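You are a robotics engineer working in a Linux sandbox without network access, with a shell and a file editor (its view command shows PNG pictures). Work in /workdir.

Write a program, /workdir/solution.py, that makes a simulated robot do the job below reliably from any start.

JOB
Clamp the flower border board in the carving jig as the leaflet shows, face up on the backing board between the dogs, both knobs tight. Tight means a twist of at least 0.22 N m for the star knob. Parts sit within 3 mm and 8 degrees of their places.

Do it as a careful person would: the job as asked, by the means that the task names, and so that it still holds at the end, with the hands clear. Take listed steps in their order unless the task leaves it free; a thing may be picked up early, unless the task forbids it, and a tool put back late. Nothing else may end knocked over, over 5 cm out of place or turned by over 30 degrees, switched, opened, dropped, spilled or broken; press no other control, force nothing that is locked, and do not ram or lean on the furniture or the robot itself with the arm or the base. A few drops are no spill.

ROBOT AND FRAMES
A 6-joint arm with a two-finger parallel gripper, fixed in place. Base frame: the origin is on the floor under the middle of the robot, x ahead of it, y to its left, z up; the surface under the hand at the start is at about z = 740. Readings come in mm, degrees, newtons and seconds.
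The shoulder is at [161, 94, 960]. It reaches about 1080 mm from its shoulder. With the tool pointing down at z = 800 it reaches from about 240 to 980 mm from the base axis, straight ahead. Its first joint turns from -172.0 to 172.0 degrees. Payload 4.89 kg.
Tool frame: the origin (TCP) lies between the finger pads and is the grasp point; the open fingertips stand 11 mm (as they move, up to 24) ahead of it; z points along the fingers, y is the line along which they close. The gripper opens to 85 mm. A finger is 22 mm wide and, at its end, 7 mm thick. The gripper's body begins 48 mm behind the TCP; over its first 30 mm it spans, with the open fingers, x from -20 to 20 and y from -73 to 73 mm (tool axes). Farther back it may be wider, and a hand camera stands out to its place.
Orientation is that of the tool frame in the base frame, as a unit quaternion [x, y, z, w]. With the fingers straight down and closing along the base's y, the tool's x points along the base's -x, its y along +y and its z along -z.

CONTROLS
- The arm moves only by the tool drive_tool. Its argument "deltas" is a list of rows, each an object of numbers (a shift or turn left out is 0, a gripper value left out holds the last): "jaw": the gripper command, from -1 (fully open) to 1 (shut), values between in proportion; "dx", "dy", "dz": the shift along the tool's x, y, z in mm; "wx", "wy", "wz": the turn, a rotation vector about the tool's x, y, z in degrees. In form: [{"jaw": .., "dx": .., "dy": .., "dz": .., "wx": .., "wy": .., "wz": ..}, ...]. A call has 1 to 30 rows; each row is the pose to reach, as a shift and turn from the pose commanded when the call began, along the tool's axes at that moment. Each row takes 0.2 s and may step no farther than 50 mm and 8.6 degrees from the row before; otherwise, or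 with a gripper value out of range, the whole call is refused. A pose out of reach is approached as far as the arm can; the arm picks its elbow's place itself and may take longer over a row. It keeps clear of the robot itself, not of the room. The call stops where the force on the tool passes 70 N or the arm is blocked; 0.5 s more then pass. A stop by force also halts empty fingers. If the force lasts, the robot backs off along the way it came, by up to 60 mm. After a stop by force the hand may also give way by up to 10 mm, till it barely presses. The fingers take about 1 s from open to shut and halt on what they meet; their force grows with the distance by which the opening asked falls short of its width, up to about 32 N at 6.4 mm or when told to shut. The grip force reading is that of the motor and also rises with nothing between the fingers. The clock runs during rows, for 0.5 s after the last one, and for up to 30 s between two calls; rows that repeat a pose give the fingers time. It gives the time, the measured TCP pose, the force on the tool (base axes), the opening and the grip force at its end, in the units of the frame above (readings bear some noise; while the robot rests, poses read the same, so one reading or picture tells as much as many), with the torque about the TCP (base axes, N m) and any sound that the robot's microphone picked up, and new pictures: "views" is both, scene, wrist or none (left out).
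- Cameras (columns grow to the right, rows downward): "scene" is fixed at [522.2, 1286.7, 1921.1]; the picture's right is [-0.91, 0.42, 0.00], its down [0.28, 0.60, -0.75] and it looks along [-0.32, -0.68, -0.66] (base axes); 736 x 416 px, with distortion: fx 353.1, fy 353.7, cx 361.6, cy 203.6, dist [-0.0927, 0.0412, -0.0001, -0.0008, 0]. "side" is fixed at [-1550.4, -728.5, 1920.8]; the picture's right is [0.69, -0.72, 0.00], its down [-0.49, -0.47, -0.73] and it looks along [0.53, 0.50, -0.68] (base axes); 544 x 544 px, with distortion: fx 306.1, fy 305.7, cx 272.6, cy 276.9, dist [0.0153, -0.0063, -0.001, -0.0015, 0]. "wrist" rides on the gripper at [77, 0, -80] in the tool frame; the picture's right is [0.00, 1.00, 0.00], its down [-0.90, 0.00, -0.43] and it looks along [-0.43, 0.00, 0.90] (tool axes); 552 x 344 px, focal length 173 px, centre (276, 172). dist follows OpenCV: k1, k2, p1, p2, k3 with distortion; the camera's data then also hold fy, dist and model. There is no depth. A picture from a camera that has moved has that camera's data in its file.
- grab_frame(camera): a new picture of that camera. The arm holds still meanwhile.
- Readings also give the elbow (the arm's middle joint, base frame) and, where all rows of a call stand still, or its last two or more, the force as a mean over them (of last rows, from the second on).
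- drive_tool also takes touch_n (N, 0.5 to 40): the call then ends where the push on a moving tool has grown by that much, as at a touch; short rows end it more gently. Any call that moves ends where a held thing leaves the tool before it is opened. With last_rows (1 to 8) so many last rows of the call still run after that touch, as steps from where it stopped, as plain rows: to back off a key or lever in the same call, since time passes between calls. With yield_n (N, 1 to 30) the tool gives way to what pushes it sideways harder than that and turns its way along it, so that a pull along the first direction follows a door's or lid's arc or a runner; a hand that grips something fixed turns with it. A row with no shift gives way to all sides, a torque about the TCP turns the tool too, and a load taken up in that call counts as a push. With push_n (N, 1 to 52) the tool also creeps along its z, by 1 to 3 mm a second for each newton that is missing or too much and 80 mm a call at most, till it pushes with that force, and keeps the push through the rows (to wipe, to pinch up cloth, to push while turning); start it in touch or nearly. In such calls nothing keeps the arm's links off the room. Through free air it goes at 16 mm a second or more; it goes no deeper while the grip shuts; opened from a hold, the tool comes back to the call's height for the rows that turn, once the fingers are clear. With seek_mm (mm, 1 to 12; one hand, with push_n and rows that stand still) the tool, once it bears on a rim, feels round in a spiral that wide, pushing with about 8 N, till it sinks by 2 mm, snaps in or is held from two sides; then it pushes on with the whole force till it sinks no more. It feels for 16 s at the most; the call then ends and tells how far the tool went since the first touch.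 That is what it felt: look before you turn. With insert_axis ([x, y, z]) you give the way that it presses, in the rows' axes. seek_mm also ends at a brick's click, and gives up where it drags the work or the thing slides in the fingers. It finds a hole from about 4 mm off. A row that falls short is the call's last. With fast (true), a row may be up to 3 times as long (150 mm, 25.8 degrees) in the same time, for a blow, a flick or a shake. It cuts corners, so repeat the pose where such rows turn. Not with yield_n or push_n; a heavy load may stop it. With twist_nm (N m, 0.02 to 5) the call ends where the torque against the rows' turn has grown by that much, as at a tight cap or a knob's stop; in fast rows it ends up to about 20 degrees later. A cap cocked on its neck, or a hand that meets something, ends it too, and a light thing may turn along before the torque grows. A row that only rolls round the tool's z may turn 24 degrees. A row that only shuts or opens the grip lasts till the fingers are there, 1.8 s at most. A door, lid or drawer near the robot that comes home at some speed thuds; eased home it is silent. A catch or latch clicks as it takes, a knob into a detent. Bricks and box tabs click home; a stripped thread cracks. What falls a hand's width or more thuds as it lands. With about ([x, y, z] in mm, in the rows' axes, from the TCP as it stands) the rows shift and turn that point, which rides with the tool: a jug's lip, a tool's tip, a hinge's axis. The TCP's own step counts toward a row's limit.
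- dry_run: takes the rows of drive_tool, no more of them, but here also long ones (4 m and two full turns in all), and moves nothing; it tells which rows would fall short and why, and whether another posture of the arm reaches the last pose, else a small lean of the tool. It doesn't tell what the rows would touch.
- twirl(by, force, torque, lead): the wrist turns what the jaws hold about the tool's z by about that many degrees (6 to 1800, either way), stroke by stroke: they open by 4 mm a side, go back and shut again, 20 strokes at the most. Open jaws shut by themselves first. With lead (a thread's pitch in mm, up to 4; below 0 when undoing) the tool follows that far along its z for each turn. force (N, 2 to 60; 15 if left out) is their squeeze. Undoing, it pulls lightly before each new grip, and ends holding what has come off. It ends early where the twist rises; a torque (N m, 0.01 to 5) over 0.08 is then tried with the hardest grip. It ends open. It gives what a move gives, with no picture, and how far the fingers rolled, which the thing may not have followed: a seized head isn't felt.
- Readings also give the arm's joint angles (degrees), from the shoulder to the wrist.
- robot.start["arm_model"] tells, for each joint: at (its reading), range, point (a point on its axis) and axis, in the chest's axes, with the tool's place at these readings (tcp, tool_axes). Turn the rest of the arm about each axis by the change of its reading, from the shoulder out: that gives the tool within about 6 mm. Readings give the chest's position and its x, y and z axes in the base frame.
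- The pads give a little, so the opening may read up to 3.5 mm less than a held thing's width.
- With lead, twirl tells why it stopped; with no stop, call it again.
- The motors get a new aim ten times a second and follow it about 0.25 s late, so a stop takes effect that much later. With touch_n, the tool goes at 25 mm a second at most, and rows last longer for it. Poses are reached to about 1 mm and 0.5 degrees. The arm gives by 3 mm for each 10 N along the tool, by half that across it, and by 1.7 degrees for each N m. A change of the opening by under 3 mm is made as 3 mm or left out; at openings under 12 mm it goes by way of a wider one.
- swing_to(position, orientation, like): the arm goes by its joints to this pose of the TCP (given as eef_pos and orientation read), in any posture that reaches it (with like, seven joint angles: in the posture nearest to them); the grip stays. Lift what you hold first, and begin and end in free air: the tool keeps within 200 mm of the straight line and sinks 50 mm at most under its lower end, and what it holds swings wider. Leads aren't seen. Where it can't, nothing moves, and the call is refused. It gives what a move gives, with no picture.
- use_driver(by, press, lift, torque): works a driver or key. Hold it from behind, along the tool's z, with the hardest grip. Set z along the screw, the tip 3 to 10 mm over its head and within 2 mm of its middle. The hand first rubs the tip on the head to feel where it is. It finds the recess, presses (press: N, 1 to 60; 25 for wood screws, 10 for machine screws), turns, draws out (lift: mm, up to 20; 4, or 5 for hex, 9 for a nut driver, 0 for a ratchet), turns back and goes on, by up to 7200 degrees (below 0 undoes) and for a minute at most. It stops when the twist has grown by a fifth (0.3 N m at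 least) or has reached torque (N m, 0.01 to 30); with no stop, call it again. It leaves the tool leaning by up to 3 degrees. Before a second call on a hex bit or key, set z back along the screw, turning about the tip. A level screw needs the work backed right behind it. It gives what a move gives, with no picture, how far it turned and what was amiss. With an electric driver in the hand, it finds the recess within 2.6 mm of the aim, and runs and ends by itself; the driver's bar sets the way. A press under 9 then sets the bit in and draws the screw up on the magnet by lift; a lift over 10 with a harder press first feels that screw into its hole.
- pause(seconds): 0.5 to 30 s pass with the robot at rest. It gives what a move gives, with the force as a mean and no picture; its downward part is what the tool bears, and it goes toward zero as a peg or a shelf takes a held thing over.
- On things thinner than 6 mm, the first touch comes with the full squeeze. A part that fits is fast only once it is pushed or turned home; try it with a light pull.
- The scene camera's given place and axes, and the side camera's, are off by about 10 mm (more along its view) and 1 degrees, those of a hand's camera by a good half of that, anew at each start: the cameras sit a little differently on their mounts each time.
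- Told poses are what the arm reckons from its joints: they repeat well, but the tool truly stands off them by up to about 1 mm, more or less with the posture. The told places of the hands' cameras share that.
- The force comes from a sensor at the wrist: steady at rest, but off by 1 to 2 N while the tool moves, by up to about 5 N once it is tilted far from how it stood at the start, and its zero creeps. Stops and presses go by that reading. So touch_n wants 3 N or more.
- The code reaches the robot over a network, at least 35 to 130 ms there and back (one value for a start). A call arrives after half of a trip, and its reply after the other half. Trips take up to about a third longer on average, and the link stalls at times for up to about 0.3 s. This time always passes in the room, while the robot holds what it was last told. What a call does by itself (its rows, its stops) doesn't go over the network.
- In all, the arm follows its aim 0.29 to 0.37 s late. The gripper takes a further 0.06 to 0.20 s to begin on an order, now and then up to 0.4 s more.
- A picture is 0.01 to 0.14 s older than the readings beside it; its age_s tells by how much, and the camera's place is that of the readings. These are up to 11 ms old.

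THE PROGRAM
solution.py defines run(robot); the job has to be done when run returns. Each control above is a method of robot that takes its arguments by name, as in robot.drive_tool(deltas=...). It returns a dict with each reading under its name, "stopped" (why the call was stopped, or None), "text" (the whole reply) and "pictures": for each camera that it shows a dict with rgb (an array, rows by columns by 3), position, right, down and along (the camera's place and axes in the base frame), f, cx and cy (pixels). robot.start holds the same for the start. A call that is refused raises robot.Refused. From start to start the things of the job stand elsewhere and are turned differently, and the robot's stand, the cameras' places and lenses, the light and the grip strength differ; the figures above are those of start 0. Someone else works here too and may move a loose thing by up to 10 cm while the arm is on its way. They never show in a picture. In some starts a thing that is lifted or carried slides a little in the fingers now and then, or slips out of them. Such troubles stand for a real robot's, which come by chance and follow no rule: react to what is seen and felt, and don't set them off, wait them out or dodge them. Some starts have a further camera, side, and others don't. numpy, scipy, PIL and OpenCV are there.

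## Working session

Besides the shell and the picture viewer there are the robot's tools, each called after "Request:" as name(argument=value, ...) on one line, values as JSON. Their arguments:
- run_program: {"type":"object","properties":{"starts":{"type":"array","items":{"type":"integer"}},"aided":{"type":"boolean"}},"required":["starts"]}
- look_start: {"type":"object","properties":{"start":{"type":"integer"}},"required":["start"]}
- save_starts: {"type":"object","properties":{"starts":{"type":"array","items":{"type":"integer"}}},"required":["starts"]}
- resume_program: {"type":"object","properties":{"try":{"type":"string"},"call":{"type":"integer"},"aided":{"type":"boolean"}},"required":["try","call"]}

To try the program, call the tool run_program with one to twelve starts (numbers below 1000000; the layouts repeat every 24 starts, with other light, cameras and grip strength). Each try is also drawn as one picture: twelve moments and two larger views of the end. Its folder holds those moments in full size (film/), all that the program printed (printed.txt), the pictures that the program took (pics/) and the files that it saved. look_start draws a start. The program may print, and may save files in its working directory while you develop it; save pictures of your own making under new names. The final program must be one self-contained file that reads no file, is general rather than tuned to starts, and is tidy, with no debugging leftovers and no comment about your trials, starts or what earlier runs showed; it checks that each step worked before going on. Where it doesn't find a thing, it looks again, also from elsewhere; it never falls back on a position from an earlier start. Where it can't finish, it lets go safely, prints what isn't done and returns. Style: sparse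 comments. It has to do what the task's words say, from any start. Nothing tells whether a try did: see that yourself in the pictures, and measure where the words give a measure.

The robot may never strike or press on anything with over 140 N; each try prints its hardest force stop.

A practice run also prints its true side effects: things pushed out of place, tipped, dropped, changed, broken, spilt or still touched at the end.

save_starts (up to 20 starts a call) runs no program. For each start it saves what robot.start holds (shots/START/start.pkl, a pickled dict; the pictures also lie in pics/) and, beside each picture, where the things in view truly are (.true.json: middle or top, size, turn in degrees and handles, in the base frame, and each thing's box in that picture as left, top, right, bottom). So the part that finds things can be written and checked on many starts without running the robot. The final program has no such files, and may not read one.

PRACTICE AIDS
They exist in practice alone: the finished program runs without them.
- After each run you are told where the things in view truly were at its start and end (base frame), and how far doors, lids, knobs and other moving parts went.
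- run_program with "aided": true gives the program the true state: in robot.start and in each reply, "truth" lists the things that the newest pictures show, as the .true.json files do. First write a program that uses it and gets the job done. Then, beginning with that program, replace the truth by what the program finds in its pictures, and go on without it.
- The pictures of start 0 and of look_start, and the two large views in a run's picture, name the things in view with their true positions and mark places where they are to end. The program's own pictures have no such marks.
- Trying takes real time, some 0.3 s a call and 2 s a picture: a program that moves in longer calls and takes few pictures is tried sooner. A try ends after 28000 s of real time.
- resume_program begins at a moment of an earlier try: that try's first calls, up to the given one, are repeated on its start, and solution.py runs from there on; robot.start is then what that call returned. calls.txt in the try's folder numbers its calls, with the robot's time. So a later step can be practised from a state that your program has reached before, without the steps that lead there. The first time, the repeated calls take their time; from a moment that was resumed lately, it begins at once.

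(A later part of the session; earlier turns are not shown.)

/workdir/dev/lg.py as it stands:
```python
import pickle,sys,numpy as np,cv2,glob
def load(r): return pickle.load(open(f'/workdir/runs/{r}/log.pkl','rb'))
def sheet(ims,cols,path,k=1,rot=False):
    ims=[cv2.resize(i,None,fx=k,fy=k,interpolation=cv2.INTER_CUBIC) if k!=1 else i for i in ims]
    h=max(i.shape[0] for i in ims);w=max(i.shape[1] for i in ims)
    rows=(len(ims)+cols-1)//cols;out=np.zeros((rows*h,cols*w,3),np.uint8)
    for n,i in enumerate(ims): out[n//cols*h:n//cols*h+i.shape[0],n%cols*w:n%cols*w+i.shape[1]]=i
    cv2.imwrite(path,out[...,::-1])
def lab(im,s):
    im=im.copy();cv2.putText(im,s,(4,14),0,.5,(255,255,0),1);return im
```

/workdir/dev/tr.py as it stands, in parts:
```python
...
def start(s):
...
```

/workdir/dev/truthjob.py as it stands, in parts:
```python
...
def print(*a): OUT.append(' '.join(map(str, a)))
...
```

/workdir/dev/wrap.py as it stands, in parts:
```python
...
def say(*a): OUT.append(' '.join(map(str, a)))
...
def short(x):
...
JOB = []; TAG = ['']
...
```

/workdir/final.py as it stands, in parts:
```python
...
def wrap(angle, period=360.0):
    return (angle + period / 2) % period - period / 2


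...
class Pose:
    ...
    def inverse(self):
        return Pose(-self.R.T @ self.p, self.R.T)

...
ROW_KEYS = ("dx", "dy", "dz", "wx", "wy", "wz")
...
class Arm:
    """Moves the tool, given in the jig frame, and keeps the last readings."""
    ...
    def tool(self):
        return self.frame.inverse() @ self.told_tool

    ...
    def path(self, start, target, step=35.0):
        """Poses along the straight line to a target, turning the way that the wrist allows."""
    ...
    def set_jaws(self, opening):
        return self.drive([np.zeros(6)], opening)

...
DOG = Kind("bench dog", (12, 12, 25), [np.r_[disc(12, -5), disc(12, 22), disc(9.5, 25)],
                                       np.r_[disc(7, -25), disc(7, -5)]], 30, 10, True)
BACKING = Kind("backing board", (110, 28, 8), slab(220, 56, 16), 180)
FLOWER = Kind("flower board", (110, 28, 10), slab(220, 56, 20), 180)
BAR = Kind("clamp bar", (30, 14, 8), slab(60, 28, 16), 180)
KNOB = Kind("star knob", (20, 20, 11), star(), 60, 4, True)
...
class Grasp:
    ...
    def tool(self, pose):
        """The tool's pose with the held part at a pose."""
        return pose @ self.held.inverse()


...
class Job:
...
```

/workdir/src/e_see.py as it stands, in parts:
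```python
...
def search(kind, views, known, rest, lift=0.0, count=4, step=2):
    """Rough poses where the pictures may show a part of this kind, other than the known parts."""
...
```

View /workdir/runs/016_start2/film.png

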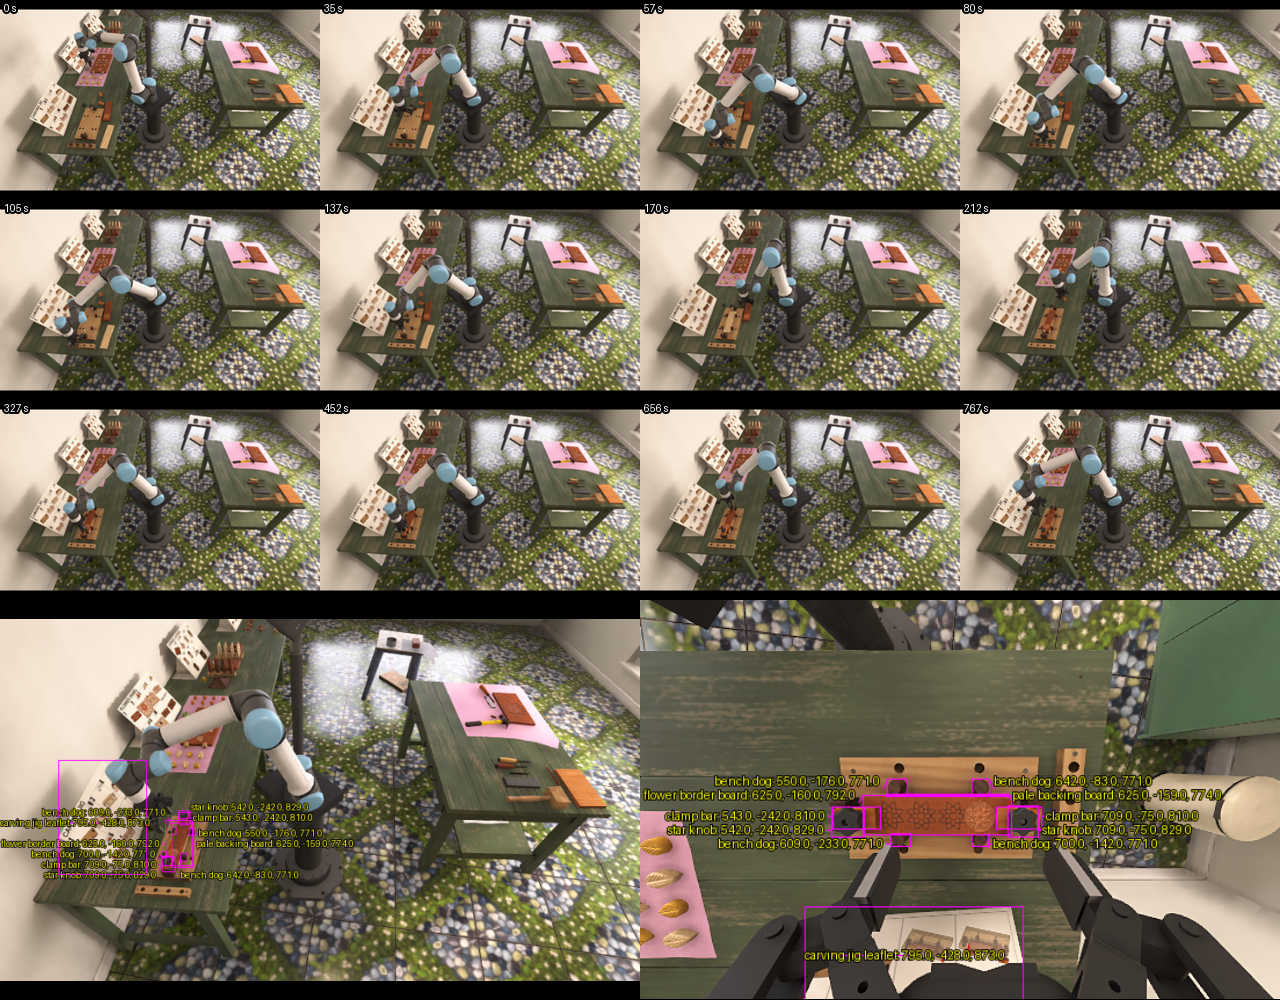

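```bash
cd /workdir; sed -n 4,75p runs/016_start19/out.txt | cut -c1-330 | grep -v 'fit reach'; ls runs/003_start10 runs/003_start10/pics runs/004_start0/pics | head -60
```

```text
21 t45 L9 choose (bench dog[-65.0, 41.0, 5.0]y0t0) = (bench dog[216.6, 17.2, 5.0]y0t0 G[0.0, 0.0, 25.6]w24/40 P[-65.0, 41.0, 5.0] True)  
26 t54 L11 reach_for (bench dog[216.6, 17.2, 5.0]y0t0 G[0.0, 0.0, 25.6]w24/40) = True  
28 t58 L11 pick (bench dog[216.6, 17.2, 5.0]y0t0 G[0.0, 0.0, 25.6]w24/40) = True w23.9 tilt-0 
      > 30 drive_tool 61.7 ['stopped in row 10: the held thing left the tool; the commanded pose is now the measured one']
30 t62 L11 lower (P[-65.0, 41.0, 5.0] True) = False w0.0 atP[-65.3, 41.6, 93.7] tilt-0 
32 t65 L11 put_aside () = None  
52 t105 L20 note_fallen (bench dog ..) = None  cpu6
52 t105 L20 survey () = None (flower board[-153.5, 141.7, -16.0]y6t0 backing board[115.6, 146.8, -18.0]y174t0 clamp bar[-351.6, 72.5, -18.0]y74t0 clamp bar[-254.1, -80.3, -18.0]y41t0 star knob[-194.4, -154.9, -15.0]y-4t0 star knob[-181.4, 7.3, -15.0]y-2t0 bench dog[217.8, -90.8, 5.0]y0t0 bench dog[217.5, -36.5, 5.0]y0t0 bench do
52 t105 L20 choose (bench dog[-65.0, 41.0, 5.0]y0t0) = (bench dog[-15.3, 37.3, 25.0]y0t0 G[0.0, 0.0, 25.6]w24/40 P[-65.0, 41.0, 5.0] True)  
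58 t115 L22 reach_for (bench dog[-15.3, 37.3, 25.0]y0t0 G[0.0, 0.0, 25.6]w24/40) = True  
60 t118 L22 pick (bench dog[-15.3, 37.3, 25.0]y0t0 G[0.0, 0.0, 25.6]w24/40) = True w23.6 tilt0 
    fit check_grip q0.83 [-0.0, -0.3, -0.2] [0.0, -0.0, -0.0]
62 t120 L23 check_grip () = None G[0.3, 0.0, 25.9]w24/40 
      > 64 drive_tool 125.6 ['the tool went since the first touch: [-0.2, 0.0, -18.8]']
64 t126 L23 lower (P[-65.0, 41.0, 5.0] True) = True w23.6 atP[-64.2, 40.9, 4.9] tilt-0 
    fit seen_in_place q0.99 [0.3, 0.2, 0.0] [0.0, 0.0, 0.0]
67 t128 L24 seen_in_place (bench dog P[-65.0, 41.0, 5.0]) = bench dog[-64.7, 41.2, 5.0]y0t0  
67 t128 L24 choose (bench dog[65.0, 41.0, 5.0]y0t0) = (bench dog[217.2, 71.2, 5.0]y0t0 G[0.0, 0.0, 25.6]w24/40 P[65.0, 41.0, 5.0] True)  
73 t136 L26 reach_for (bench dog[217.2, 71.2, 5.0]y0t0 G[0.0, 0.0, 25.6]w24/40) = True  
75 t140 L26 pick (bench dog[217.2, 71.2, 5.0]y0t0 G[0.0, 0.0, 25.6]w24/40) = True w23.9 tilt-0 
    fit check_grip q0.85 [0.0, -0.4, 0.3] [1.0, 0.0, 0.0]
78 t143 L27 check_grip () = None G[-0.0, 0.0, 25.4]w24/40 
79 t146 L27 lower (P[65.0, 41.0, 5.0] True) = True w23.6 atP[65.3, 41.1, 4.4] tilt0 
    fit seen_in_place q1.00 [-0.0, 0.0, 0.0] [0.0, 0.0, 0.0]
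82 t148 L28 seen_in_place (bench dog P[65.0, 41.0, 5.0]) = bench dog[65.0, 41.0, 5.0]y0t0  
82 t148 L28 choose (bench dog[-65.0, -41.0, 5.0]y0t0) = (bench dog[217.5, -36.5, 5.0]y0t0 G[0.0, 0.0, 25.6]w24/40 P[-65.0, -41.0, 5.0] True)  
88 t155 L30 reach_for (bench dog[217.5, -36.5, 5.0]y0t0 G[0.0, 0.0, 25.6]w24/40) = True  
90 t158 L30 pick (bench dog[217.5, -36.5, 5.0]y0t0 G[0.0, 0.0, 25.6]w24/40) = True w23.9 tilt0 
    fit check_grip q0.89 [-0.1, 0.0, 0.1] [1.9, 0.0, 0.0]
93 t163 L31 check_grip () = None G[0.0, 0.0, 25.6]w24/40 
      > 95 drive_tool 174.9 ['the tool went since the first touch: [-0.4, 0.9, 0.3]']
95 t175 L31 lower (P[-65.0, -41.0, 5.0] True) = False w23.6 atP[-64.2, -41.3, -1.6] tilt-1 
    fit check_grip q0.82 [-0.1, -0.6, 5.2] [1.1, 0.0, -0.0]
98 t177 L32 check_grip () = None G[-0.6, 0.0, 20.4]w24/40 
99 t180 L32 lower (P[-65.0, -41.0, 5.0] True) = True w23.6 atP[-64.5, -41.7, 3.7] tilt-1 
    fit seen_in_place q0.96 [0.2, 0.8, 0.0] [0.0, 0.0, 0.0]
102 t183 L33 seen_in_place (bench dog P[-65.0, -41.0, 5.0]) = bench dog[-64.8, -40.2, 5.0]y0t0  
102 t183 L33 choose (bench dog[65.0, -41.0, 5.0]y0t0) = (bench dog[217.8, -90.8, 5.0]y0t0 G[0.0, 0.0, 25.6]w24/40 P[65.0, -41.0, 5.0] True)  
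108 t191 L35 reach_for (bench dog[217.8, -90.8, 5.0]y0t0 G[0.0, 0.0, 25.6]w24/40) = True  
110 t194 L35 pick (bench dog[217.8, -90.8, 5.0]y0t0 G[0.0, 0.0, 25.6]w24/40) = True w23.9 tilt-0 
    fit check_grip q0.90 [-0.1, -0.5, 0.1] [0.5, -0.0, 0.0]
113 t197 L36 check_grip () = None G[0.4, 0.0, 26.7]w24/40 
114 t200 L36 lower (P[65.0, -41.0, 5.0] True) = True w23.9 atP[65.0, -40.8, 4.8] tilt-0 
    fit seen_in_place q0.99 [0.0, 0.4, 0.0] [0.0, 0.0, 0.0]
117 t203 L37 seen_in_place (bench dog P[65.0, -41.0, 5.0]) = bench dog[65.0, -40.6, 5.0]y0t0  
117 t203 L37 choose (backing board[0.0, 0.0, 8.0]y0t0) = (backing board[115.6, 146.8, -18.0]y174t0 G[0.0, 0.0, 14.5]w56/72 P[0.0, 0.0, 8.0] True)  
122 t210 L39 reach_for (backing board[115.6, 146.8, -18.0]y174t0 G[0.0, 0.0, 14.5]w56/72) = True  
124 t214 L39 pick (backing board[115.6, 146.8, -18.0]y174t0 G[0.0, 0.0, 14.5]w56/72) = True w56.1 tilt-0 
    fit check_grip q0.84 [0.0, -0.5, -0.1] [0.0, -0.1, 0.1]
127 t218 L40 check_grip () = None G[0.4, 0.0, 14.5]w56/72 
128 t223 L40 lower (P[0.0, 0.0, 8.0] True) = True w56.1 atP[0.1, 0.2, 8.0] tilt-0 
    fit seen_in_place q0.99 [0.2, -0.3, 0.0] [0.0, 0.0, 0.0]
131 t226 L41 seen_in_place (backing board P[0.0, 0.0, 8.0]) = backing board[0.2, -0.3, 8.0]y-180t0  
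131 t226 L41 choose (flower board[0.0, 0.0, 26.0]y0t0) = (flower board[-153.5, 141.7, -16.0]y6t0 G[0.0, 0.0, 13.0]w56/72 P[0.0, 0.0, 26.0] True)  
137 t236 L43 reach_for (flower board[-153.5, 141.7, -16.0]y6t0 G[0.0, 0.0, 13.0]w56/72) = True  
139 t240 L43 pick (flower board[-153.5, 141.7, -16.0]y6t0 G[0.0, 0.0, 13.0]w56/72) = True w56.1 tilt0 
    fit check_grip q0.97 [0.0, -0.7, -0.0] [0.0, 0.5, 0.0]
142 t244 L44 check_grip () = None G[0.2, 0.0, 13.2]w56/72 
runs/003_start10:
pics

runs/003_start10/pics:
000_scene.json
000_scene.png
000_side.json
000_side.png
000_wrist.json
000_wrist.png

runs/004_start0/pics:
000_scene.json
000_scene.png
000_side.json
000_side.png
000_wrist.json
000_wrist.png
002_wrist.json
002_wrist.png
004_wrist.json
004_wrist.png
007_wrist.json
007_wrist.png
009_wrist.json
009_wrist.png
011_wrist.json
011_wrist.png
013_wrist.json
013_wrist.png
016_wrist.json
016_wrist.png
019_wrist.json
019_wrist.png
021_wrist.json
021_wrist.png
024_wrist.json
024_wrist.png
026_wrist.json
026_wrist.png
028_wrist.json
028_wrist.png
```

```bash
cd /workdir; python - <<'E'
import sys; sys.path.insert(0,'dev')
from lg import *
fs=sorted(glob.glob('runs/004_start0/pics/*_wrist.png'))
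sheet([lab(cv2.imread(f)[...,::-1],f[-13:]) for f in fs],4,'v/a.png',0.6)
E
```

```text
(no output)
```

View /workdir/v/a.png

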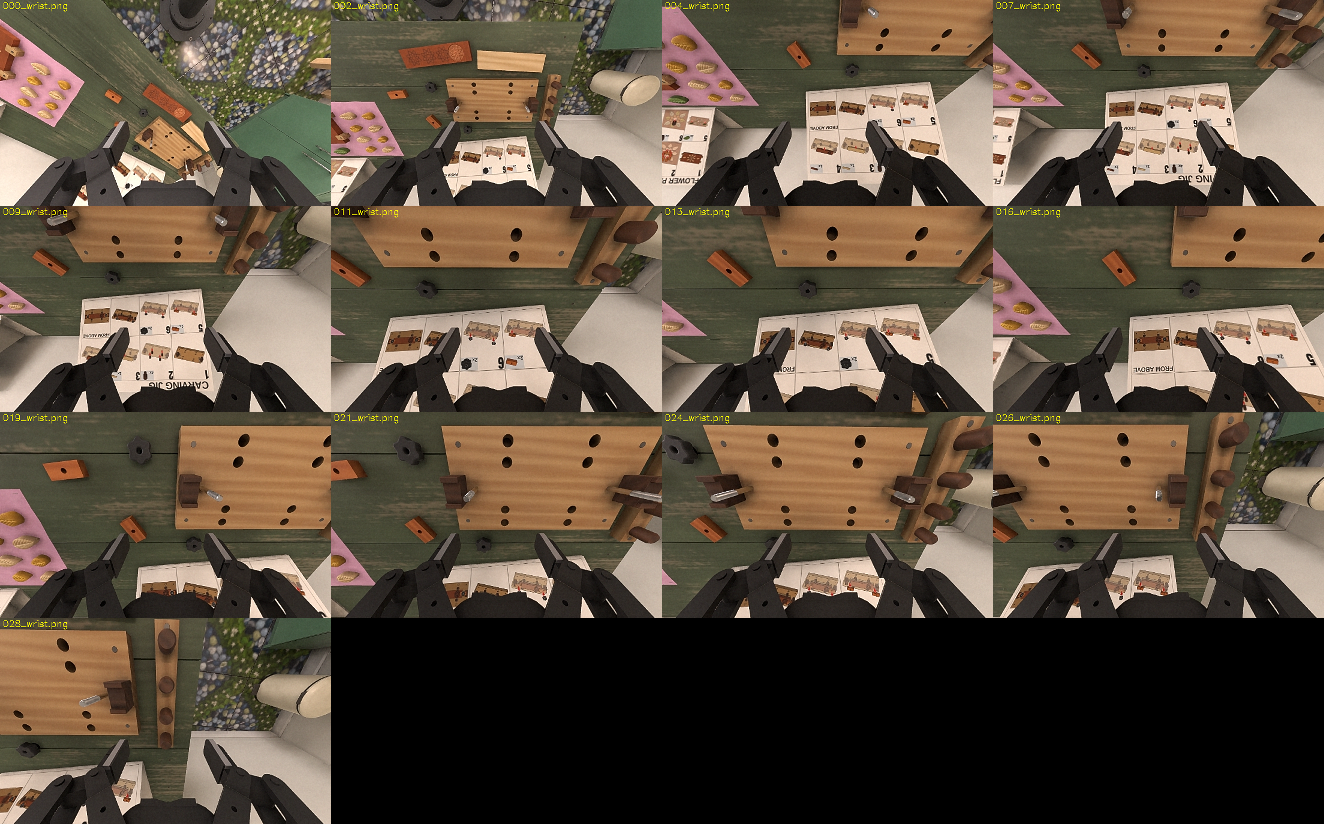

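```bash
cd /workdir/dev; cat > t12.py <<'E'
from lib import *
for r in ('012_start19','016_start19'):
    L=load(r);last=None
    for i,l in enumerate(L[:26]):
        d=[(t['centre'],t['yaw'],t['tilt']) for t in l['truth'] if t['name']=='bench dog' and (abs(t['centre'][1]-548)>3)]
        if d!=last: print(r,i,l['tag'],round(l['t']),d)
        last=d
E
python t12.py; grep -n -B3 -A3 'left the tool' ../runs/012_start19/*.txt | cut -c1-200 | head -30; sed -n 26,34p ../runs/016_start19/calls.txt
```

```text
012_start19 0 first 14 []
012_start19 13 over 59 [([614.0, 265.0, 873.0], 79.0, 0)]
012_start19 14 near 61 [([613.0, 265.0, 798.0], 78.0, 0)]
012_start19 15 placed 66 [([613.0, 265.0, 771.0], 80.0, 0)]
012_start19 20 over 80 [([613.0, 265.0, 771.0], 80.0, 0), ([613.0, 395.0, 871.0], 100.0, 0)]
012_start19 21 near 82 [([613.0, 265.0, 771.0], 80.0, 0), ([613.0, 395.0, 798.0], 100.0, 0)]
012_start19 22 placed 87 [([613.0, 265.0, 771.0], 80.0, 0), ([613.0, 395.0, 771.0], 100.0, 0)]
016_start19 0 find_jig 14 []
016_start19 11 survey 68 [([617.0, 315.0, 791.0], 83.0, 0)]
016_start19 22 check_grip 120 [([614.0, 265.0, 811.0], 83.0, 1)]
016_start19 23 seen_in_place 128 [([613.0, 265.0, 771.0], 83.0, 0)]
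../runs/012_start19/out.txt-9-      > drive_tool 111.5 ['the tool went since the first touch: [-1.2, -0.3, 0.2]', 'stopped in row 3: it sank and bears again, or is held from two sides; the commanded p
../runs/012_start19/out.txt-10-    left 18.3 -> -0.1
../runs/012_start19/out.txt-11-bench dog [218. -92.   5.] tilt 0 t 114.3 plan 0.4
../runs/012_start19/out.txt:12:      > drive_tool 127.5 ['stopped in row 5: the held thing left the tool; the commanded pose is now the measured one']
../runs/012_start19/out.txt-13-   SLID over 127.5 [ 90.4 -26.6 100.1] tilt 0 at [65. 41.  5.] w 0.0
../runs/012_start19/out.txt:14:   LOST stopped in row 5: the held thing left the tool; the commanded pose is now the measured one
../runs/012_start19/out.txt-15-   now [('bench dog', [182.0, -113.0, -14.0], 90)]
../runs/012_start19/out.txt-16-NONE LEFT bench dog
../runs/012_start19/out.txt-17-pale backing board [117. 147. -18.] tilt 0 t 133.6 plan 0.0
26 54.4 s drive_tool
27 55.9 s drive_tool
28 57.6 s drive_tool
29 59.2 s drive_tool
30 61.7 s drive_tool
31 63.2 s drive_tool
32 64.7 s drive_tool
33 66.1 s drive_tool
34 67.8 s drive_tool
```

```bash
cd /workdir; cat > dev/drop.py <<'E'


DROP = {DOG: 0.3, BACKING: 0.4, FLOWER: 0.4, BAR: 0.4, KNOB: 0.45}
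ST = {}
_drive = Arm.drive
def drive(arm, rows, opening=None, **options):
    j = JOB[0]
    if ST.get('job') is not j: ST.update(job=j, rng=np.random.default_rng(int(arm.robot.start['pictures']['wrist']['rgb'].sum())), done=set())
    if j.load and TAG[0] == 'lower' and len(j.placed) not in ST['done'] and not options and np.hypot(*(arm.tool.R @ rows[-1][:3])[:2]) > 60:
        ST['done'].add(len(j.placed))
        if ST['rng'].random() < DROP[j.load]:
            k = int(ST['rng'].integers(0, len(rows) - 1))
            deltas = [dict(zip(ROW_KEYS, map(float, row))) for row in rows[:k + 3]]
            for d in deltas[k:]: d['jaw'] = 1 - (arm.opening + 14) / 42.5
            arm.reply = arm.robot.drive_tool(deltas=deltas)
            arm.set_jaws(0)
            say('FORCED DROP', j.load.name, short(arm.tool), k, len(rows))
            return 'left'
    return _drive(arm, rows, opening, **options)
Arm.drive = drive
def skip(s, knob): s.tightened += 1
Job.tighten = skip
_survey = Job.survey
def survey(s, *a):
    n = len(LOG); _survey(s, *a); seen = []
    for l in LOG[n:]:
        for t in l['truth'] or []:
            p = s.arm.frame.inverse()(t['centre'])
            if t['name'].split()[-1] in ('dog', 'board', 'bar', 'knob') and t['name'] in ('bench dog', 'pale backing board', 'flower border board', 'clamp bar', 'star knob') and all(np.linalg.norm(p - q) > 3 for q in seen):
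                seen.append(p)
                d = min(np.linalg.norm(p - q.pose.p) for q in s.loose + s.placed)
                if d > 2.5 or t['tilt'] > 3: say('   TRUE', t['name'], p.round(0).tolist(), 'tilt', t['tilt'], 'off %.1f' % d)
Job.survey = survey
E
cat > mk.sh <<'E'
cd /workdir; cat src/[a-f]_*.py > final.py
case "$1" in final) cp final.py solution.py;; drop) cat final.py dev/wrap.py dev/drop.py > solution.py;; *) cat final.py dev/wrap.py > solution.py;; esac
python -c "import solution"
E
sh mk.sh drop
```

```text
(no output)
```

Request:
run_program(starts=[3,5,7,9,11,13], aided=true)

```text
start 3: the program ran to its end; ended at 260 s after 133 calls; force stops 0; side effects: none; picture: runs/017_start3/film.png
truly, at the start (base frame, mm): pale backing board middle [731.0, 47.0, 748.0], turned -147.0 degrees; flower border board middle [526.0, -211.0, 750.0], turned -131.0 degrees; bench dog middle [870.0, 46.0, 771.0], turned 45.0 degrees; bench dog middle [909.0, 8.0, 771.0], turned 45.0 degrees; bench dog middle [947.0, -31.0, 771.0], turned 45.0 degrees; bench dog middle [985.0, -69.0, 771.0], turned 45.0 degrees; clamp bar middle [760.0, -353.0, 748.0], turned -175.0 degrees; clamp bar middle [914.0, -205.0, 748.0], turned 24.0 degrees; star knob middle [585.0, -270.0, 751.0], turned 62.0 degrees; star knob middle [648.0, -382.0, 751.0], turned 41.0 degrees
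truly, at the end (base frame, mm): pale backing board middle [731.0, 47.0, 748.0], turned -147.0 degrees; flower border board middle [526.0, -211.0, 750.0], turned -131.0 degrees; bench dog middle [784.0, -84.0, 771.0], turned 45.0 degrees; bench dog middle [691.0, -176.0, 771.0], turned 46.0 degrees; bench dog middle [498.0, -427.0, 765.0], turned 120.0 degrees; bench dog middle [985.0, -69.0, 771.0], turned 45.0 degrees; clamp bar middle [760.0, -353.0, 748.0], turned -175.0 degrees; clamp bar middle [917.0, -205.0, 748.0], turned 25.0 degrees; star knob middle [585.0, -270.0, 751.0], turned 62.0 degrees; star knob middle [648.0, -382.0, 751.0], turned 41.0 degrees; short petal middle [445.0, -579.0, 748.0], turned -143.0 degrees; long petal middle [491.0, -625.0, 748.0], turned 57.0 degrees; long petal middle [385.0, -639.0, 748.0], turned -137.0 degrees; short petal middle [537.0, -671.0, 748.0], turned -124.0 degrees; short petal middle [430.0, -685.0, 748.0], turned 50.0 degrees; long petal middle [476.0, -731.0, 748.0], turned 42.0 degrees
Stopped: row 1 steps farther than a row can; nothing moved. Not done: putting in a bench dog, putting in a bench dog, putting in a backing board, putting in a flower board, putting in a clamp bar, putting in a clamp bar, putting in a star knob, putting in a star knob, tightening a star knob, tightening a star knob.

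start 5: the program ran to its end; ended at 1094 s after 424 calls; force stops 0; side effects: none; picture: runs/017_start5/film.png
truly, at the start (base frame, mm): pale backing board middle [692.0, 8.0, 748.0], turned -129.0 degrees; flower border board middle [511.0, -202.0, 750.0], turned -141.0 degrees; bench dog middle [835.0, 11.0, 771.0], turned 45.0 degrees; bench dog middle [873.0, -28.0, 771.0], turned 45.0 degrees; bench dog middle [911.0, -66.0, 771.0], turned 45.0 degrees; bench dog middle [950.0, -104.0, 771.0], turned 45.0 degrees; clamp bar middle [692.0, -534.0, 748.0], turned 61.0 degrees; clamp bar middle [460.0, -385.0, 748.0], turned 118.0 degrees; star knob middle [685.0, -400.0, 751.0], turned 15.0 degrees; star knob middle [607.0, -385.0, 751.0], turned 22.0 degrees
truly, at the end (base frame, mm): pale backing board middle [732.0, -194.0, 774.0], turned -135.0 degrees; flower border board middle [733.0, -194.0, 792.0], turned -136.0 degrees; bench dog middle [748.0, -118.0, 771.0], turned 62.0 degrees; bench dog middle [656.0, -210.0, 771.0], turned 74.0 degrees; bench dog middle [714.0, -269.0, 771.0], turned 22.0 degrees; bench dog middle [913.0, -247.0, 752.0], turned 145.0 degrees; clamp bar middle [692.0, -534.0, 748.0], turned 61.0 degrees; clamp bar middle [686.0, -167.0, 780.0], turned 49.0 degrees; star knob middle [685.0, -400.0, 751.0], turned 15.0 degrees; star knob middle [607.0, -385.0, 751.0], turned 22.0 degrees; carving jig leaflet middle [969.0, -420.0, 873.0], turned -145.0 degrees
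Stopped: a clamp bar could not be put in. Not done: putting in a clamp bar, putting in a clamp bar, putting in a star knob, putting in a star knob, tightening a star knob, tightening a star knob.

start 7: the program ran to its end; ended at 584 s after 325 calls; force stops 0; side effects: none; picture: runs/017_start7/film.png
truly, at the start (base frame, mm): pale backing board middle [648.0, 24.0, 748.0], turned -125.0 degrees; flower border board middle [505.0, -174.0, 750.0], turned -133.0 degrees; bench dog middle [800.0, 46.0, 771.0], turned 45.0 degrees; bench dog middle [838.0, 8.0, 771.0], turned 45.0 degrees; bench dog middle [876.0, -30.0, 771.0], turned 45.0 degrees; bench dog middle [914.0, -69.0, 771.0], turned 45.0 degrees; clamp bar middle [444.0, -436.0, 748.0], turned 61.0 degrees; clamp bar middle [475.0, -346.0, 748.0], turned -151.0 degrees; star knob middle [566.0, -361.0, 751.0], turned -39.0 degrees; star knob middle [620.0, -412.0, 751.0], turned -32.0 degrees; carving jig leaflet middle [830.0, -402.0, 873.0], turned -133.0 degrees; short petal middle [374.0, -579.0, 748.0], turned -143.0 degrees; long petal middle [420.0, -625.0, 748.0], turned 57.0 degrees; short petal middle [466.0, -671.0, 748.0], turned -124.0 degrees
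truly, at the end (base frame, mm): pale backing board middle [696.0, -158.0, 774.0], turned -135.0 degrees; flower border board middle [696.0, -159.0, 792.0], turned -135.0 degrees; bench dog middle [621.0, -176.0, 771.0], turned 45.0 degrees; bench dog middle [771.0, -142.0, 771.0], turned 79.0 degrees; bench dog middle [713.0, -83.0, 771.0], turned 75.0 degrees; bench dog middle [679.0, -233.0, 771.0], turned 52.0 degrees; clamp bar middle [613.0, -242.0, 810.0], turned 45.0 degrees; clamp bar middle [779.0, -76.0, 810.0], turned -135.0 degrees; star knob middle [779.0, -75.0, 836.0], turned -15.0 degrees; star knob middle [612.0, -242.0, 836.0], turned -15.0 degrees; carving jig leaflet middle [830.0, -402.0, 873.0], turned -133.0 degrees
The flower border board is clamped and both knobs are tight.

start 9: the program ran to its end; ended at 776 s after 414 calls; force stops 0; side effects: none; picture: runs/017_start9/film.png
truly, at the start (base frame, mm): pale backing board middle [709.0, 85.0, 748.0], turned 58.0 degrees; flower border board middle [540.0, -107.0, 750.0], turned -148.0 degrees; bench dog middle [835.0, 81.0, 771.0], turned 45.0 degrees; bench dog middle [873.0, 43.0, 771.0], turned 45.0 degrees; bench dog middle [911.0, 5.0, 771.0], turned 45.0 degrees; bench dog middle [950.0, -33.0, 771.0], turned 45.0 degrees; clamp bar middle [503.0, -367.0, 748.0], turned -56.0 degrees; clamp bar middle [451.0, -264.0, 748.0], turned 137.0 degrees; star knob middle [556.0, -267.0, 751.0], turned 18.0 degrees; star knob middle [662.0, -344.0, 751.0], turned -54.0 degrees
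truly, at the end (base frame, mm): pale backing board middle [731.0, -124.0, 774.0], turned 58.0 degrees; flower border board middle [540.0, -107.0, 750.0], turned -148.0 degrees; bench dog middle [652.0, 16.0, 752.0], turned -136.0 degrees; bench dog middle [660.0, -160.0, 771.0], turned 42.0 degrees; bench dog middle [796.0, -276.0, 752.0], turned 62.0 degrees; bench dog middle [806.0, -106.0, 771.0], turned -63.0 degrees; clamp bar middle [503.0, -367.0, 748.0], turned -56.0 degrees; clamp bar middle [451.0, -264.0, 748.0], turned 137.0 degrees; star knob middle [556.0, -267.0, 751.0], turned 18.0 degrees; star knob middle [662.0, -344.0, 751.0], turned -54.0 degrees; short petal middle [409.0, -544.0, 748.0], turned -143.0 degrees
Stopped: a backing board could not be put in. Not done: putting in a backing board, putting in a flower board, putting in a clamp bar, putting in a clamp bar, putting in a star knob, putting in a star knob, tightening a star knob, tightening a star knob.

start 11: the program ran to its end; ended at 1599 s after 706 calls; force stops 0; side effects: none; picture: runs/017_start11/film.png
truly, at the start (base frame, mm): pale backing board middle [756.0, -21.0, 748.0], turned -124.0 degrees; flower border board middle [564.0, -199.0, 750.0], turned -133.0 degrees; bench dog middle [870.0, -25.0, 771.0], turned 45.0 degrees; bench dog middle [909.0, -63.0, 771.0], turned 45.0 degrees; bench dog middle [947.0, -101.0, 771.0], turned 45.0 degrees; bench dog middle [985.0, -139.0, 771.0], turned 45.0 degrees; clamp bar middle [796.0, -446.0, 748.0], turned -123.0 degrees; clamp bar middle [923.0, -288.0, 748.0], turned 30.0 degrees; star knob middle [628.0, -359.0, 751.0], turned -128.0 degrees; star knob middle [680.0, -470.0, 751.0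], turned -112.0 degrees; short petal middle [445.0, -650.0, 748.0], turned -143.0 degrees; long petal middle [491.0, -696.0, 748.0], turned 57.0 degrees; long petal middle [385.0, -710.0, 748.0], turned -137.0 degrees
truly, at the end (base frame, mm): pale backing board middle [767.0, -229.0, 774.0], turned -135.0 degrees; flower border board middle [767.0, -228.0, 792.0], turned -135.0 degrees; bench dog middle [692.0, -246.0, 771.0], turned 44.0 degrees; bench dog middle [784.0, -154.0, 771.0], turned -68.0 degrees; bench dog middle [750.0, -304.0, 771.0], turned 45.0 degrees; bench dog middle [842.0, -212.0, 771.0], turned -99.0 degrees; clamp bar middle [683.0, -312.0, 810.0], turned -135.0 degrees; clamp bar middle [850.0, -146.0, 810.0], turned 45.0 degrees; star knob middle [850.0, -146.0, 836.0], turned -135.0 degrees; star knob middle [683.0, -313.0, 836.0], turned 105.0 degrees; carving jig leaflet middle [976.0, -481.0, 873.0], turned -134.0 degrees
The flower border board is clamped and both knobs are tight.

start 13: the program ran to its end; ended at 454 s after 260 calls; force stops 0; side effects: none; picture: runs/017_start13/film.png
truly, at the start (base frame, mm): pale backing board middle [708.0, 85.0, 748.0], turned 65.0 degrees; flower border board middle [507.0, -110.0, 750.0], turned -143.0 degrees; bench dog middle [835.0, 81.0, 771.0], turned 45.0 degrees; bench dog middle [873.0, 43.0, 771.0], turned 45.0 degrees; bench dog middle [911.0, 5.0, 771.0], turned 45.0 degrees; bench dog middle [950.0, -33.0, 771.0], turned 45.0 degrees; clamp bar middle [520.0, -254.0, 748.0], turned -13.0 degrees; clamp bar middle [454.0, -362.0, 748.0], turned 162.0 degrees; star knob middle [583.0, -314.0, 751.0], turned 3.0 degrees; star knob middle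 [643.0, -364.0, 751.0], turned 17.0 degrees
truly, at the end (base frame, mm): pale backing board middle [732.0, -123.0, 774.0], turned 45.0 degrees; flower border board middle [731.0, -124.0, 792.0], turned -135.0 degrees; bench dog middle [748.0, -48.0, 771.0], turned 46.0 degrees; bench dog middle [656.0, -140.0, 771.0], turned 45.0 degrees; bench dog middle [714.0, -199.0, 771.0], turned 45.0 degrees; bench dog middle [806.0, -107.0, 771.0], turned 45.0 degrees; clamp bar middle [815.0, -39.0, 810.0], turned 47.0 degrees; clamp bar middle [648.0, -208.0, 810.0], turned -135.0 degrees; star knob middle [815.0, -40.0, 836.0], turned -15.0 degrees; star knob middle [648.0, -207.0, 836.0], turned 45.0 degrees; carving jig leaflet middle [944.0, -309.0, 873.0], turned -132.0 degrees
The flower border board is clamped and both knobs are tight.
```

```bash
cd /workdir; cat > dev/ev.py <<'E'
import sys,re
for r in sys.argv[1:]:
    print('==',r);L=open(f'/workdir/runs/{r}/out.txt').read().split('\n');on=False;fits=[]
    for l in L:
        l=l.replace('bench dog','dog').replace('backing board','back').replace('flower board','flow').replace('clamp bar','bar').replace('star knob','knob').replace('.0,',',').replace('.0]',']').replace(', ',',')
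        if l.strip().startswith('fit '): fits.append(l.split()[2]);continue
        if 'FORCED' in l or '= False' in l or 'left the' in l or 'Traceback' in l: on=True
        if on and not re.search(r' (check_grip|reach_for|put_aside|note_fallen|twirl|twist) ',l) and 'first touch' not in l and '> ' not in l[:9] or ('force' in l and on):
            if ' survey ' in l: l=l.split(' survey')[0]+' survey '+' '.join(x for x in re.findall(r'[a-z]+\[[^\]]*\]y-?\d+t\d+',l) if not x.endswith('t0'))
            if ' choose ' in l: l=l.split(' choose')[0]+' choose'+l.split('=')[1]
            if ' pick ' in l or ' lower ' in l or 'seen_in' in l: l=re.sub(r'\(.*\) = ','',l)
            print(l[:150].rstrip(),*fits)
        if not re.search(r' (check_grip|reach_for) ',l) and '> ' not in l[:9]: fits=[]
        if 'seen_in_place' in l and 'None' not in l: on=False
E
python dev/ev.py 017_start3 017_start5 017_start9
```

```text
== 017_start3
FORCED DROP dog P[-2.3,36.7,119.4] 4 10
31 t69 L11 lower False w0.0 atP[-2.2,36.2,93.5] tilt0
54 t116 L20 survey
54 t116 L20 choose (dog[97.4,27.4,25]y0t0 G[0,0,25.6]w24/40 P[-65,41,5] True)
62 t131 L22 pick True w23.9 tilt0 q0.99 q0.94
67 t142 L23 lower True w23.9 atP[-65.2,40.9,4.6] tilt0 q0.90
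70 t145 L24 seen_in_place dog[-65.6,41.8,5]y0t0 q0.95
FORCED DROP dog P[-65,-39.5,107.2] 7 10
96 t183 L30 lower False w0.0 atP[-64.9,-42.2,79.5] tilt-12
118 t228 L39 survey dog[5.4,-197.5,-14]y45t90
   TRUE dog [6,-198,-14] tilt 90 off 0.5
118 t228 L39 choose (dog[5.4,-197.5,-14]y45t90 G[-9.9,0,26.5]w24/40 P[-65,-41,5] True)
125 t241 L41 pick True w23.9 tilt-30 q0.96 q0.91
131 t257 L42 lower True w23.9 atP[-380,-0.2,-1.5] tilt60 q0.97

== 017_start5
FORCED DROP dog P[-32.8,39,117.6] 5 10
41 t85 L15 lower False w0.0 atP[-32.7,38.9,92.5] tilt-0
63 t130 L24 survey
   TRUE bar [-268,-213,-18] tilt 0 off 2.8
63 t130 L24 choose (dog[33.7,32.8,25]y0t0 G[0,0,25.6]w24/40 P[-65,41,5] True)
71 t144 L26 pick True w24.0 tilt0 q1.00 q0.96
75 t151 L27 lower True w24.0 atP[-64.6,41.7,4.6] tilt0 q0.81
78 t154 L28 seen_in_place dog[-65.5,41.9,5]y0t0 q0.94
178 t311 L59 pick False w72.3 tilt-0 q1.00 q0.03
193 t339 L65 survey
   TRUE dog [91,-167,-14] tilt 90 off 130.0
   TRUE bar [-268,-213,-18] tilt 0 off 2.8
193 t339 L65 choose (flow[-228,195.1,-16]y-6t0 G[0,0,13]w56/72 P[0,0,26] True)
200 t351 L67 pick True w56.0 tilt-0 q1.00 q1.00
204 t360 L68 lower True w56.0 atP[-0.1,-0.5,26.2] tilt0 q0.84
207 t363 L69 seen_in_place flow[0.3,0,26]y0t0 q0.98
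FORCED DROP bar P[84.2,4.8,115.4] 9 14
217 t381 L71 lower False w0.0 atP[83.6,4.8,97.1] tilt0
240 t428 L80 survey bar[-13.1,50.2,14]y4t90
   TRUE flower border board [2,-2,26] tilt 0 off 2.7
   TRUE dog [91,-167,-14] tilt 90 off 130.0
   TRUE bar [-12,50,14] tilt 90 off 1.1
240 t428 L80 choose None  cpu31
260 t501 L89 survey bar[-13,50.2,14]y4t90
   TRUE flower border board [2,-2,26] tilt 0 off 2.7
   TRUE dog [91,-167,-14] tilt 90 off 130.0
   TRUE bar [-268,-213,-18] tilt 0 off 2.7
   TRUE bar [-12,50,14] tilt 90 off 0.9
260 t501 L89 choose None  cpu32
280 t574 L98 survey bar[-13.1,50.2,14]y4t90
   TRUE flower border board [2,-2,26] tilt 0 off 2.7
   TRUE dog [91,-167,-14] tilt 90 off 130.0
   TRUE bar [-12,50,14] tilt 90 off 1.0
280 t574 L98 choose None  cpu32
300 t647 L107 survey bar[-13.1,50.2,14]y4t90
   TRUE flower border board [2,-2,26] tilt 0 off 2.7
   TRUE dog [91,-167,-14] tilt 90 off 130.0
   TRUE bar [-12,50,14] tilt 90 off 1.1
300 t647 L107 choose None  cpu34
321 t722 L116 survey bar[-13,50.1,14]y4t90
   TRUE flower border board [2,-2,26] tilt 0 off 2.7
   TRUE dog [91,-167,-14] tilt 90 off 130.0
   TRUE bar [-12,50,14] tilt 90 off 1.0
321 t722 L116 choose None  cpu33
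342 t797 L125 survey bar[-13.2,49.9,14]y4t90
   TRUE flower border board [2,-2,26] tilt 0 off 2.7
   TRUE dog [91,-167,-14] tilt 90 off 130.0
   TRUE bar [-268,-213,-18] tilt 0 off 2.8
   TRUE bar [-12,50,14] tilt 90 off 1.2
342 t797 L125 choose None  cpu31
362 t870 L134 survey bar[-13.1,50.1,14]y4t90
   TRUE flower border board [2,-2,26] tilt 0 off 2.7
   TRUE dog [91,-167,-14] tilt 90 off 130.0
   TRUE bar [-12,50,14] tilt 90 off 1.0
362 t870 L134 choose None  cpu31
382 t942 L143 survey bar[-13,50.2,14]y4t90
   TRUE flower border board [2,-2,26] tilt 0 off 2.7
   TRUE dog [91,-167,-14] tilt 90 off 130.0
   TRUE bar [-12,50,14] tilt 90 off 1.0
382 t942 L143 choose None  cpu30
402 t1015 L152 survey bar[-13,50,14]y4t90
   TRUE flower border board [2,-2,26] tilt 0 off 2.7
   TRUE dog [91,-167,-14] tilt 90 off 130.0
   TRUE bar [-268,-213,-18] tilt 0 off 2.7
   TRUE bar [-12,50,14] tilt 90 off 1.0
402 t1015 L152 choose None  cpu31
423 t1089 L161 survey bar[-13.2,50.2,14]y4t90
   TRUE flower border board [2,-2,26] tilt 0 off 2.7
   TRUE dog [91,-167,-14] tilt 90 off 130.0
   TRUE bar [-268,-213,-18] tilt 0 off 2.8
   TRUE bar [-12,50,14] tilt 90 off 1.1

== 017_start9
FORCED DROP dog P[64.8,40.5,70.2] 2 6
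47 t90 L15 lower False w0.0 atP[64.8,40.7,44.7] tilt-0
70 t136 L24 survey
70 t136 L24 choose (dog[173.3,61.1,-1]y0t0 G[0,0,27.1]w24/40 P[65,41,5] True)
78 t150 L26 pick True w23.9 tilt0 q0.86 q0.87
83 t162 L27 lower True w23.9 atP[64,41.2,5.1] tilt-0 q0.83
86 t165 L28 seen_in_place dog[64.7,42,5]y0t0 q0.99
FORCED DROP dog P[65.3,-37.7,73.4] 3 6
112 t202 L34 lower False w0.0 atP[65.4,-40.9,45.5] tilt-12
135 t248 L43 survey dog[81.7,-48.5,12]y165t90
   TRUE dog [81,-49,12] tilt 91 off 0.9
135 t248 L43 choose (dog[81.7,-48.5,12]y165t90 G[-9.9,-0,26.5]w24/40 P[65,-41,5] True)
143 t265 L45 pick True w23.6 tilt-30 q0.86 q0.91
149 t295 L46 lower True w23.6 atP[64.8,-41.9,4.6] tilt62 q0.93
152 t298 L47 seen_in_place dog[64.4,-42.2,5]y30t0 q1.00
FORCED DROP back P[0.7,-0.4,109.8] 5 8
163 t316 L49 lower False w0.0 atP[0.9,-0.4,95.5] tilt-0
170 t328 L51 survey
   TRUE dog [-77,22,5] tilt 0 off 22.9
   TRUE dog [-63,-48,20] tilt 18 off 16.3
170 t328 L51 choose (back[23.2,-169.2,-18]y2t0 G[0,0,14.5]w56/72 P[0,0,8] True)
177 t340 L53 pick True w56.1 tilt-0 q0.99 q0.99
182 t353 L54 lower True w55.5 atP[2.6,-1,6.3] tilt6 q0.96
192 t370 L58 seen_in_place None q0.45 q0.32
197 t378 L60 survey
   TRUE dog [38,69,12] tilt 91 off 39.5
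   TRUE dog [-74,22,5] tilt 0 off 21.5
   TRUE dog [-62,-80,12] tilt 90 off 39.8
197 t378 L60 choose (back[0.9,-11.4,8]y11t0 G[0,0,14.5]w56/72 P[0,0,8] True)
204 t391 L62 pick True w56.1 tilt0 q0.99 q0.98
209 t402 L63 lower True w55.5 atP[3.2,0.2,5.3] tilt6 q0.97
219 t419 L67 seen_in_place None q0.50 q0.20
224 t427 L69 survey
   TRUE dog [42,154,-14] tilt 90 off 116.8
   TRUE dog [-74,10,5] tilt 0 off 32.0
   TRUE dog [-62,-80,12] tilt 90 off 39.8
224 t427 L69 choose (back[3.7,37.7,8]y169t0 G[0,0,14.5]w56/72 P[0,0,8] True)
231 t440 L71 pick True w56.1 tilt0 q1.00 q0.99
236 t452 L72 lower True w55.5 atP[2.4,0.6,5.3] tilt-6 q0.91
246 t468 L76 seen_in_place None q0.50 q0.26
251 t477 L78 survey
   TRUE dog [42,154,-14] tilt 90 off 116.8
   TRUE dog [-74,23,5] tilt 0 off 20.2
   TRUE dog [-60,-100,-0] tilt 147 off 59.3
251 t477 L78 choose (back[1.7,-12.7,8]y15t0 G[0,0,14.5]w56/72 P[0,0,8] True)
258 t489 L80 pick True w56.1 tilt-0 q0.99 q0.99
263 t501 L81 lower True w55.5 atP[1.6,0.8,5.9] tilt4 q0.97
273 t518 L85 seen_in_place None q0.18 q0.16
278 t526 L87 survey
   TRUE dog [42,154,-14] tilt 90 off 116.8
   TRUE dog [-74,22,5] tilt 0 off 20.5
   TRUE dog [-60,-100,-0] tilt 147 off 59.3
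278 t526 L87 choose (back[0.3,1.1,8]y16t0 G[0,0,14.5]w56/72 P[0,0,8] True)
285 t538 L89 pick True w56.1 tilt0 q1.00 q0.98
290 t550 L90 lower True w55.5 atP[2.4,-0,6] tilt5 q0.97
300 t567 L94 seen_in_place None q0.16 q0.16
305 t575 L96 survey
   TRUE dog [42,154,-14] tilt 90 off 116.8
   TRUE dog [-79,20,5] tilt 0 off 25.8
   TRUE dog [-60,-100,-0] tilt 147 off 59.3
305 t575 L96 choose (back[0.6,-4.8,8]y17t0 G[0,0,14.5]w56/72 P[0,0,8] True)
312 t588 L98 pick True w56.1 tilt-0 q0.99 q0.99
317 t600 L99 lower True w55.5 atP[3.2,-1.3,6.3] tilt6 q0.97
327 t616 L103 seen_in_place None q0.18 q0.12
332 t624 L105 survey
   TRUE dog [42,154,-14] tilt 90 off 116.8
   TRUE dog [-77,23,5] tilt 0 off 21.7
   TRUE dog [-63,-154,-14] tilt 90 off 115.0
332 t624 L105 choose (back[-3.4,-30.6,8]y27t0 G[0,0,14.5]w56/72 P[0,0,8] True)
339 t637 L107 pick True w56.1 tilt-0 q0.99 q0.99
344 t649 L108 lower True w55.5 atP[3.4,0.4,6.1] tilt5 q0.96
354 t665 L112 seen_in_place None q0.17 q0.27
359 t674 L114 survey
   TRUE dog [42,154,-14] tilt 90 off 116.8
   TRUE dog [-77,24,5] tilt 0 off 20.7
   TRUE dog [-63,-154,-14] tilt 90 off 115.0
359 t674 L114 choose (back[0.9,-0.8,8]y13t0 G[0,0,14.5]w56/72 P[0,0,8] True)
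366 t686 L116 pick True w56.1 tilt0 q1.00 q0.99
371 t698 L117 lower True w56.1 atP[3.7,-1.2,5.9] tilt5 q0.96
381 t715 L121 seen_in_place None q0.23 q0.96
386 t723 L123 survey
   TRUE dog [42,154,-14] tilt 90 off 116.8
   TRUE dog [-77,24,5] tilt 0 off 20.7
   TRUE dog [-63,-154,-14] tilt 90 off 115.0
386 t723 L123 choose (back[0.4,-4,8]y12t0 G[0,0,14.5]w56/72 P[0,0,8] True)
393 t736 L125 pick True w56.1 tilt0 q1.00 q0.99
398 t748 L126 lower True w55.5 atP[1.2,-0.5,5] tilt3 q0.96
408 t764 L130 seen_in_place None q0.19 q0.25
413 t773 L132 survey
   TRUE dog [42,154,-14] tilt 90 off 116.8
   TRUE dog [-77,24,5] tilt 0 off 20.7
   TRUE dog [-63,-154,-14] tilt 90 off 115.0
```

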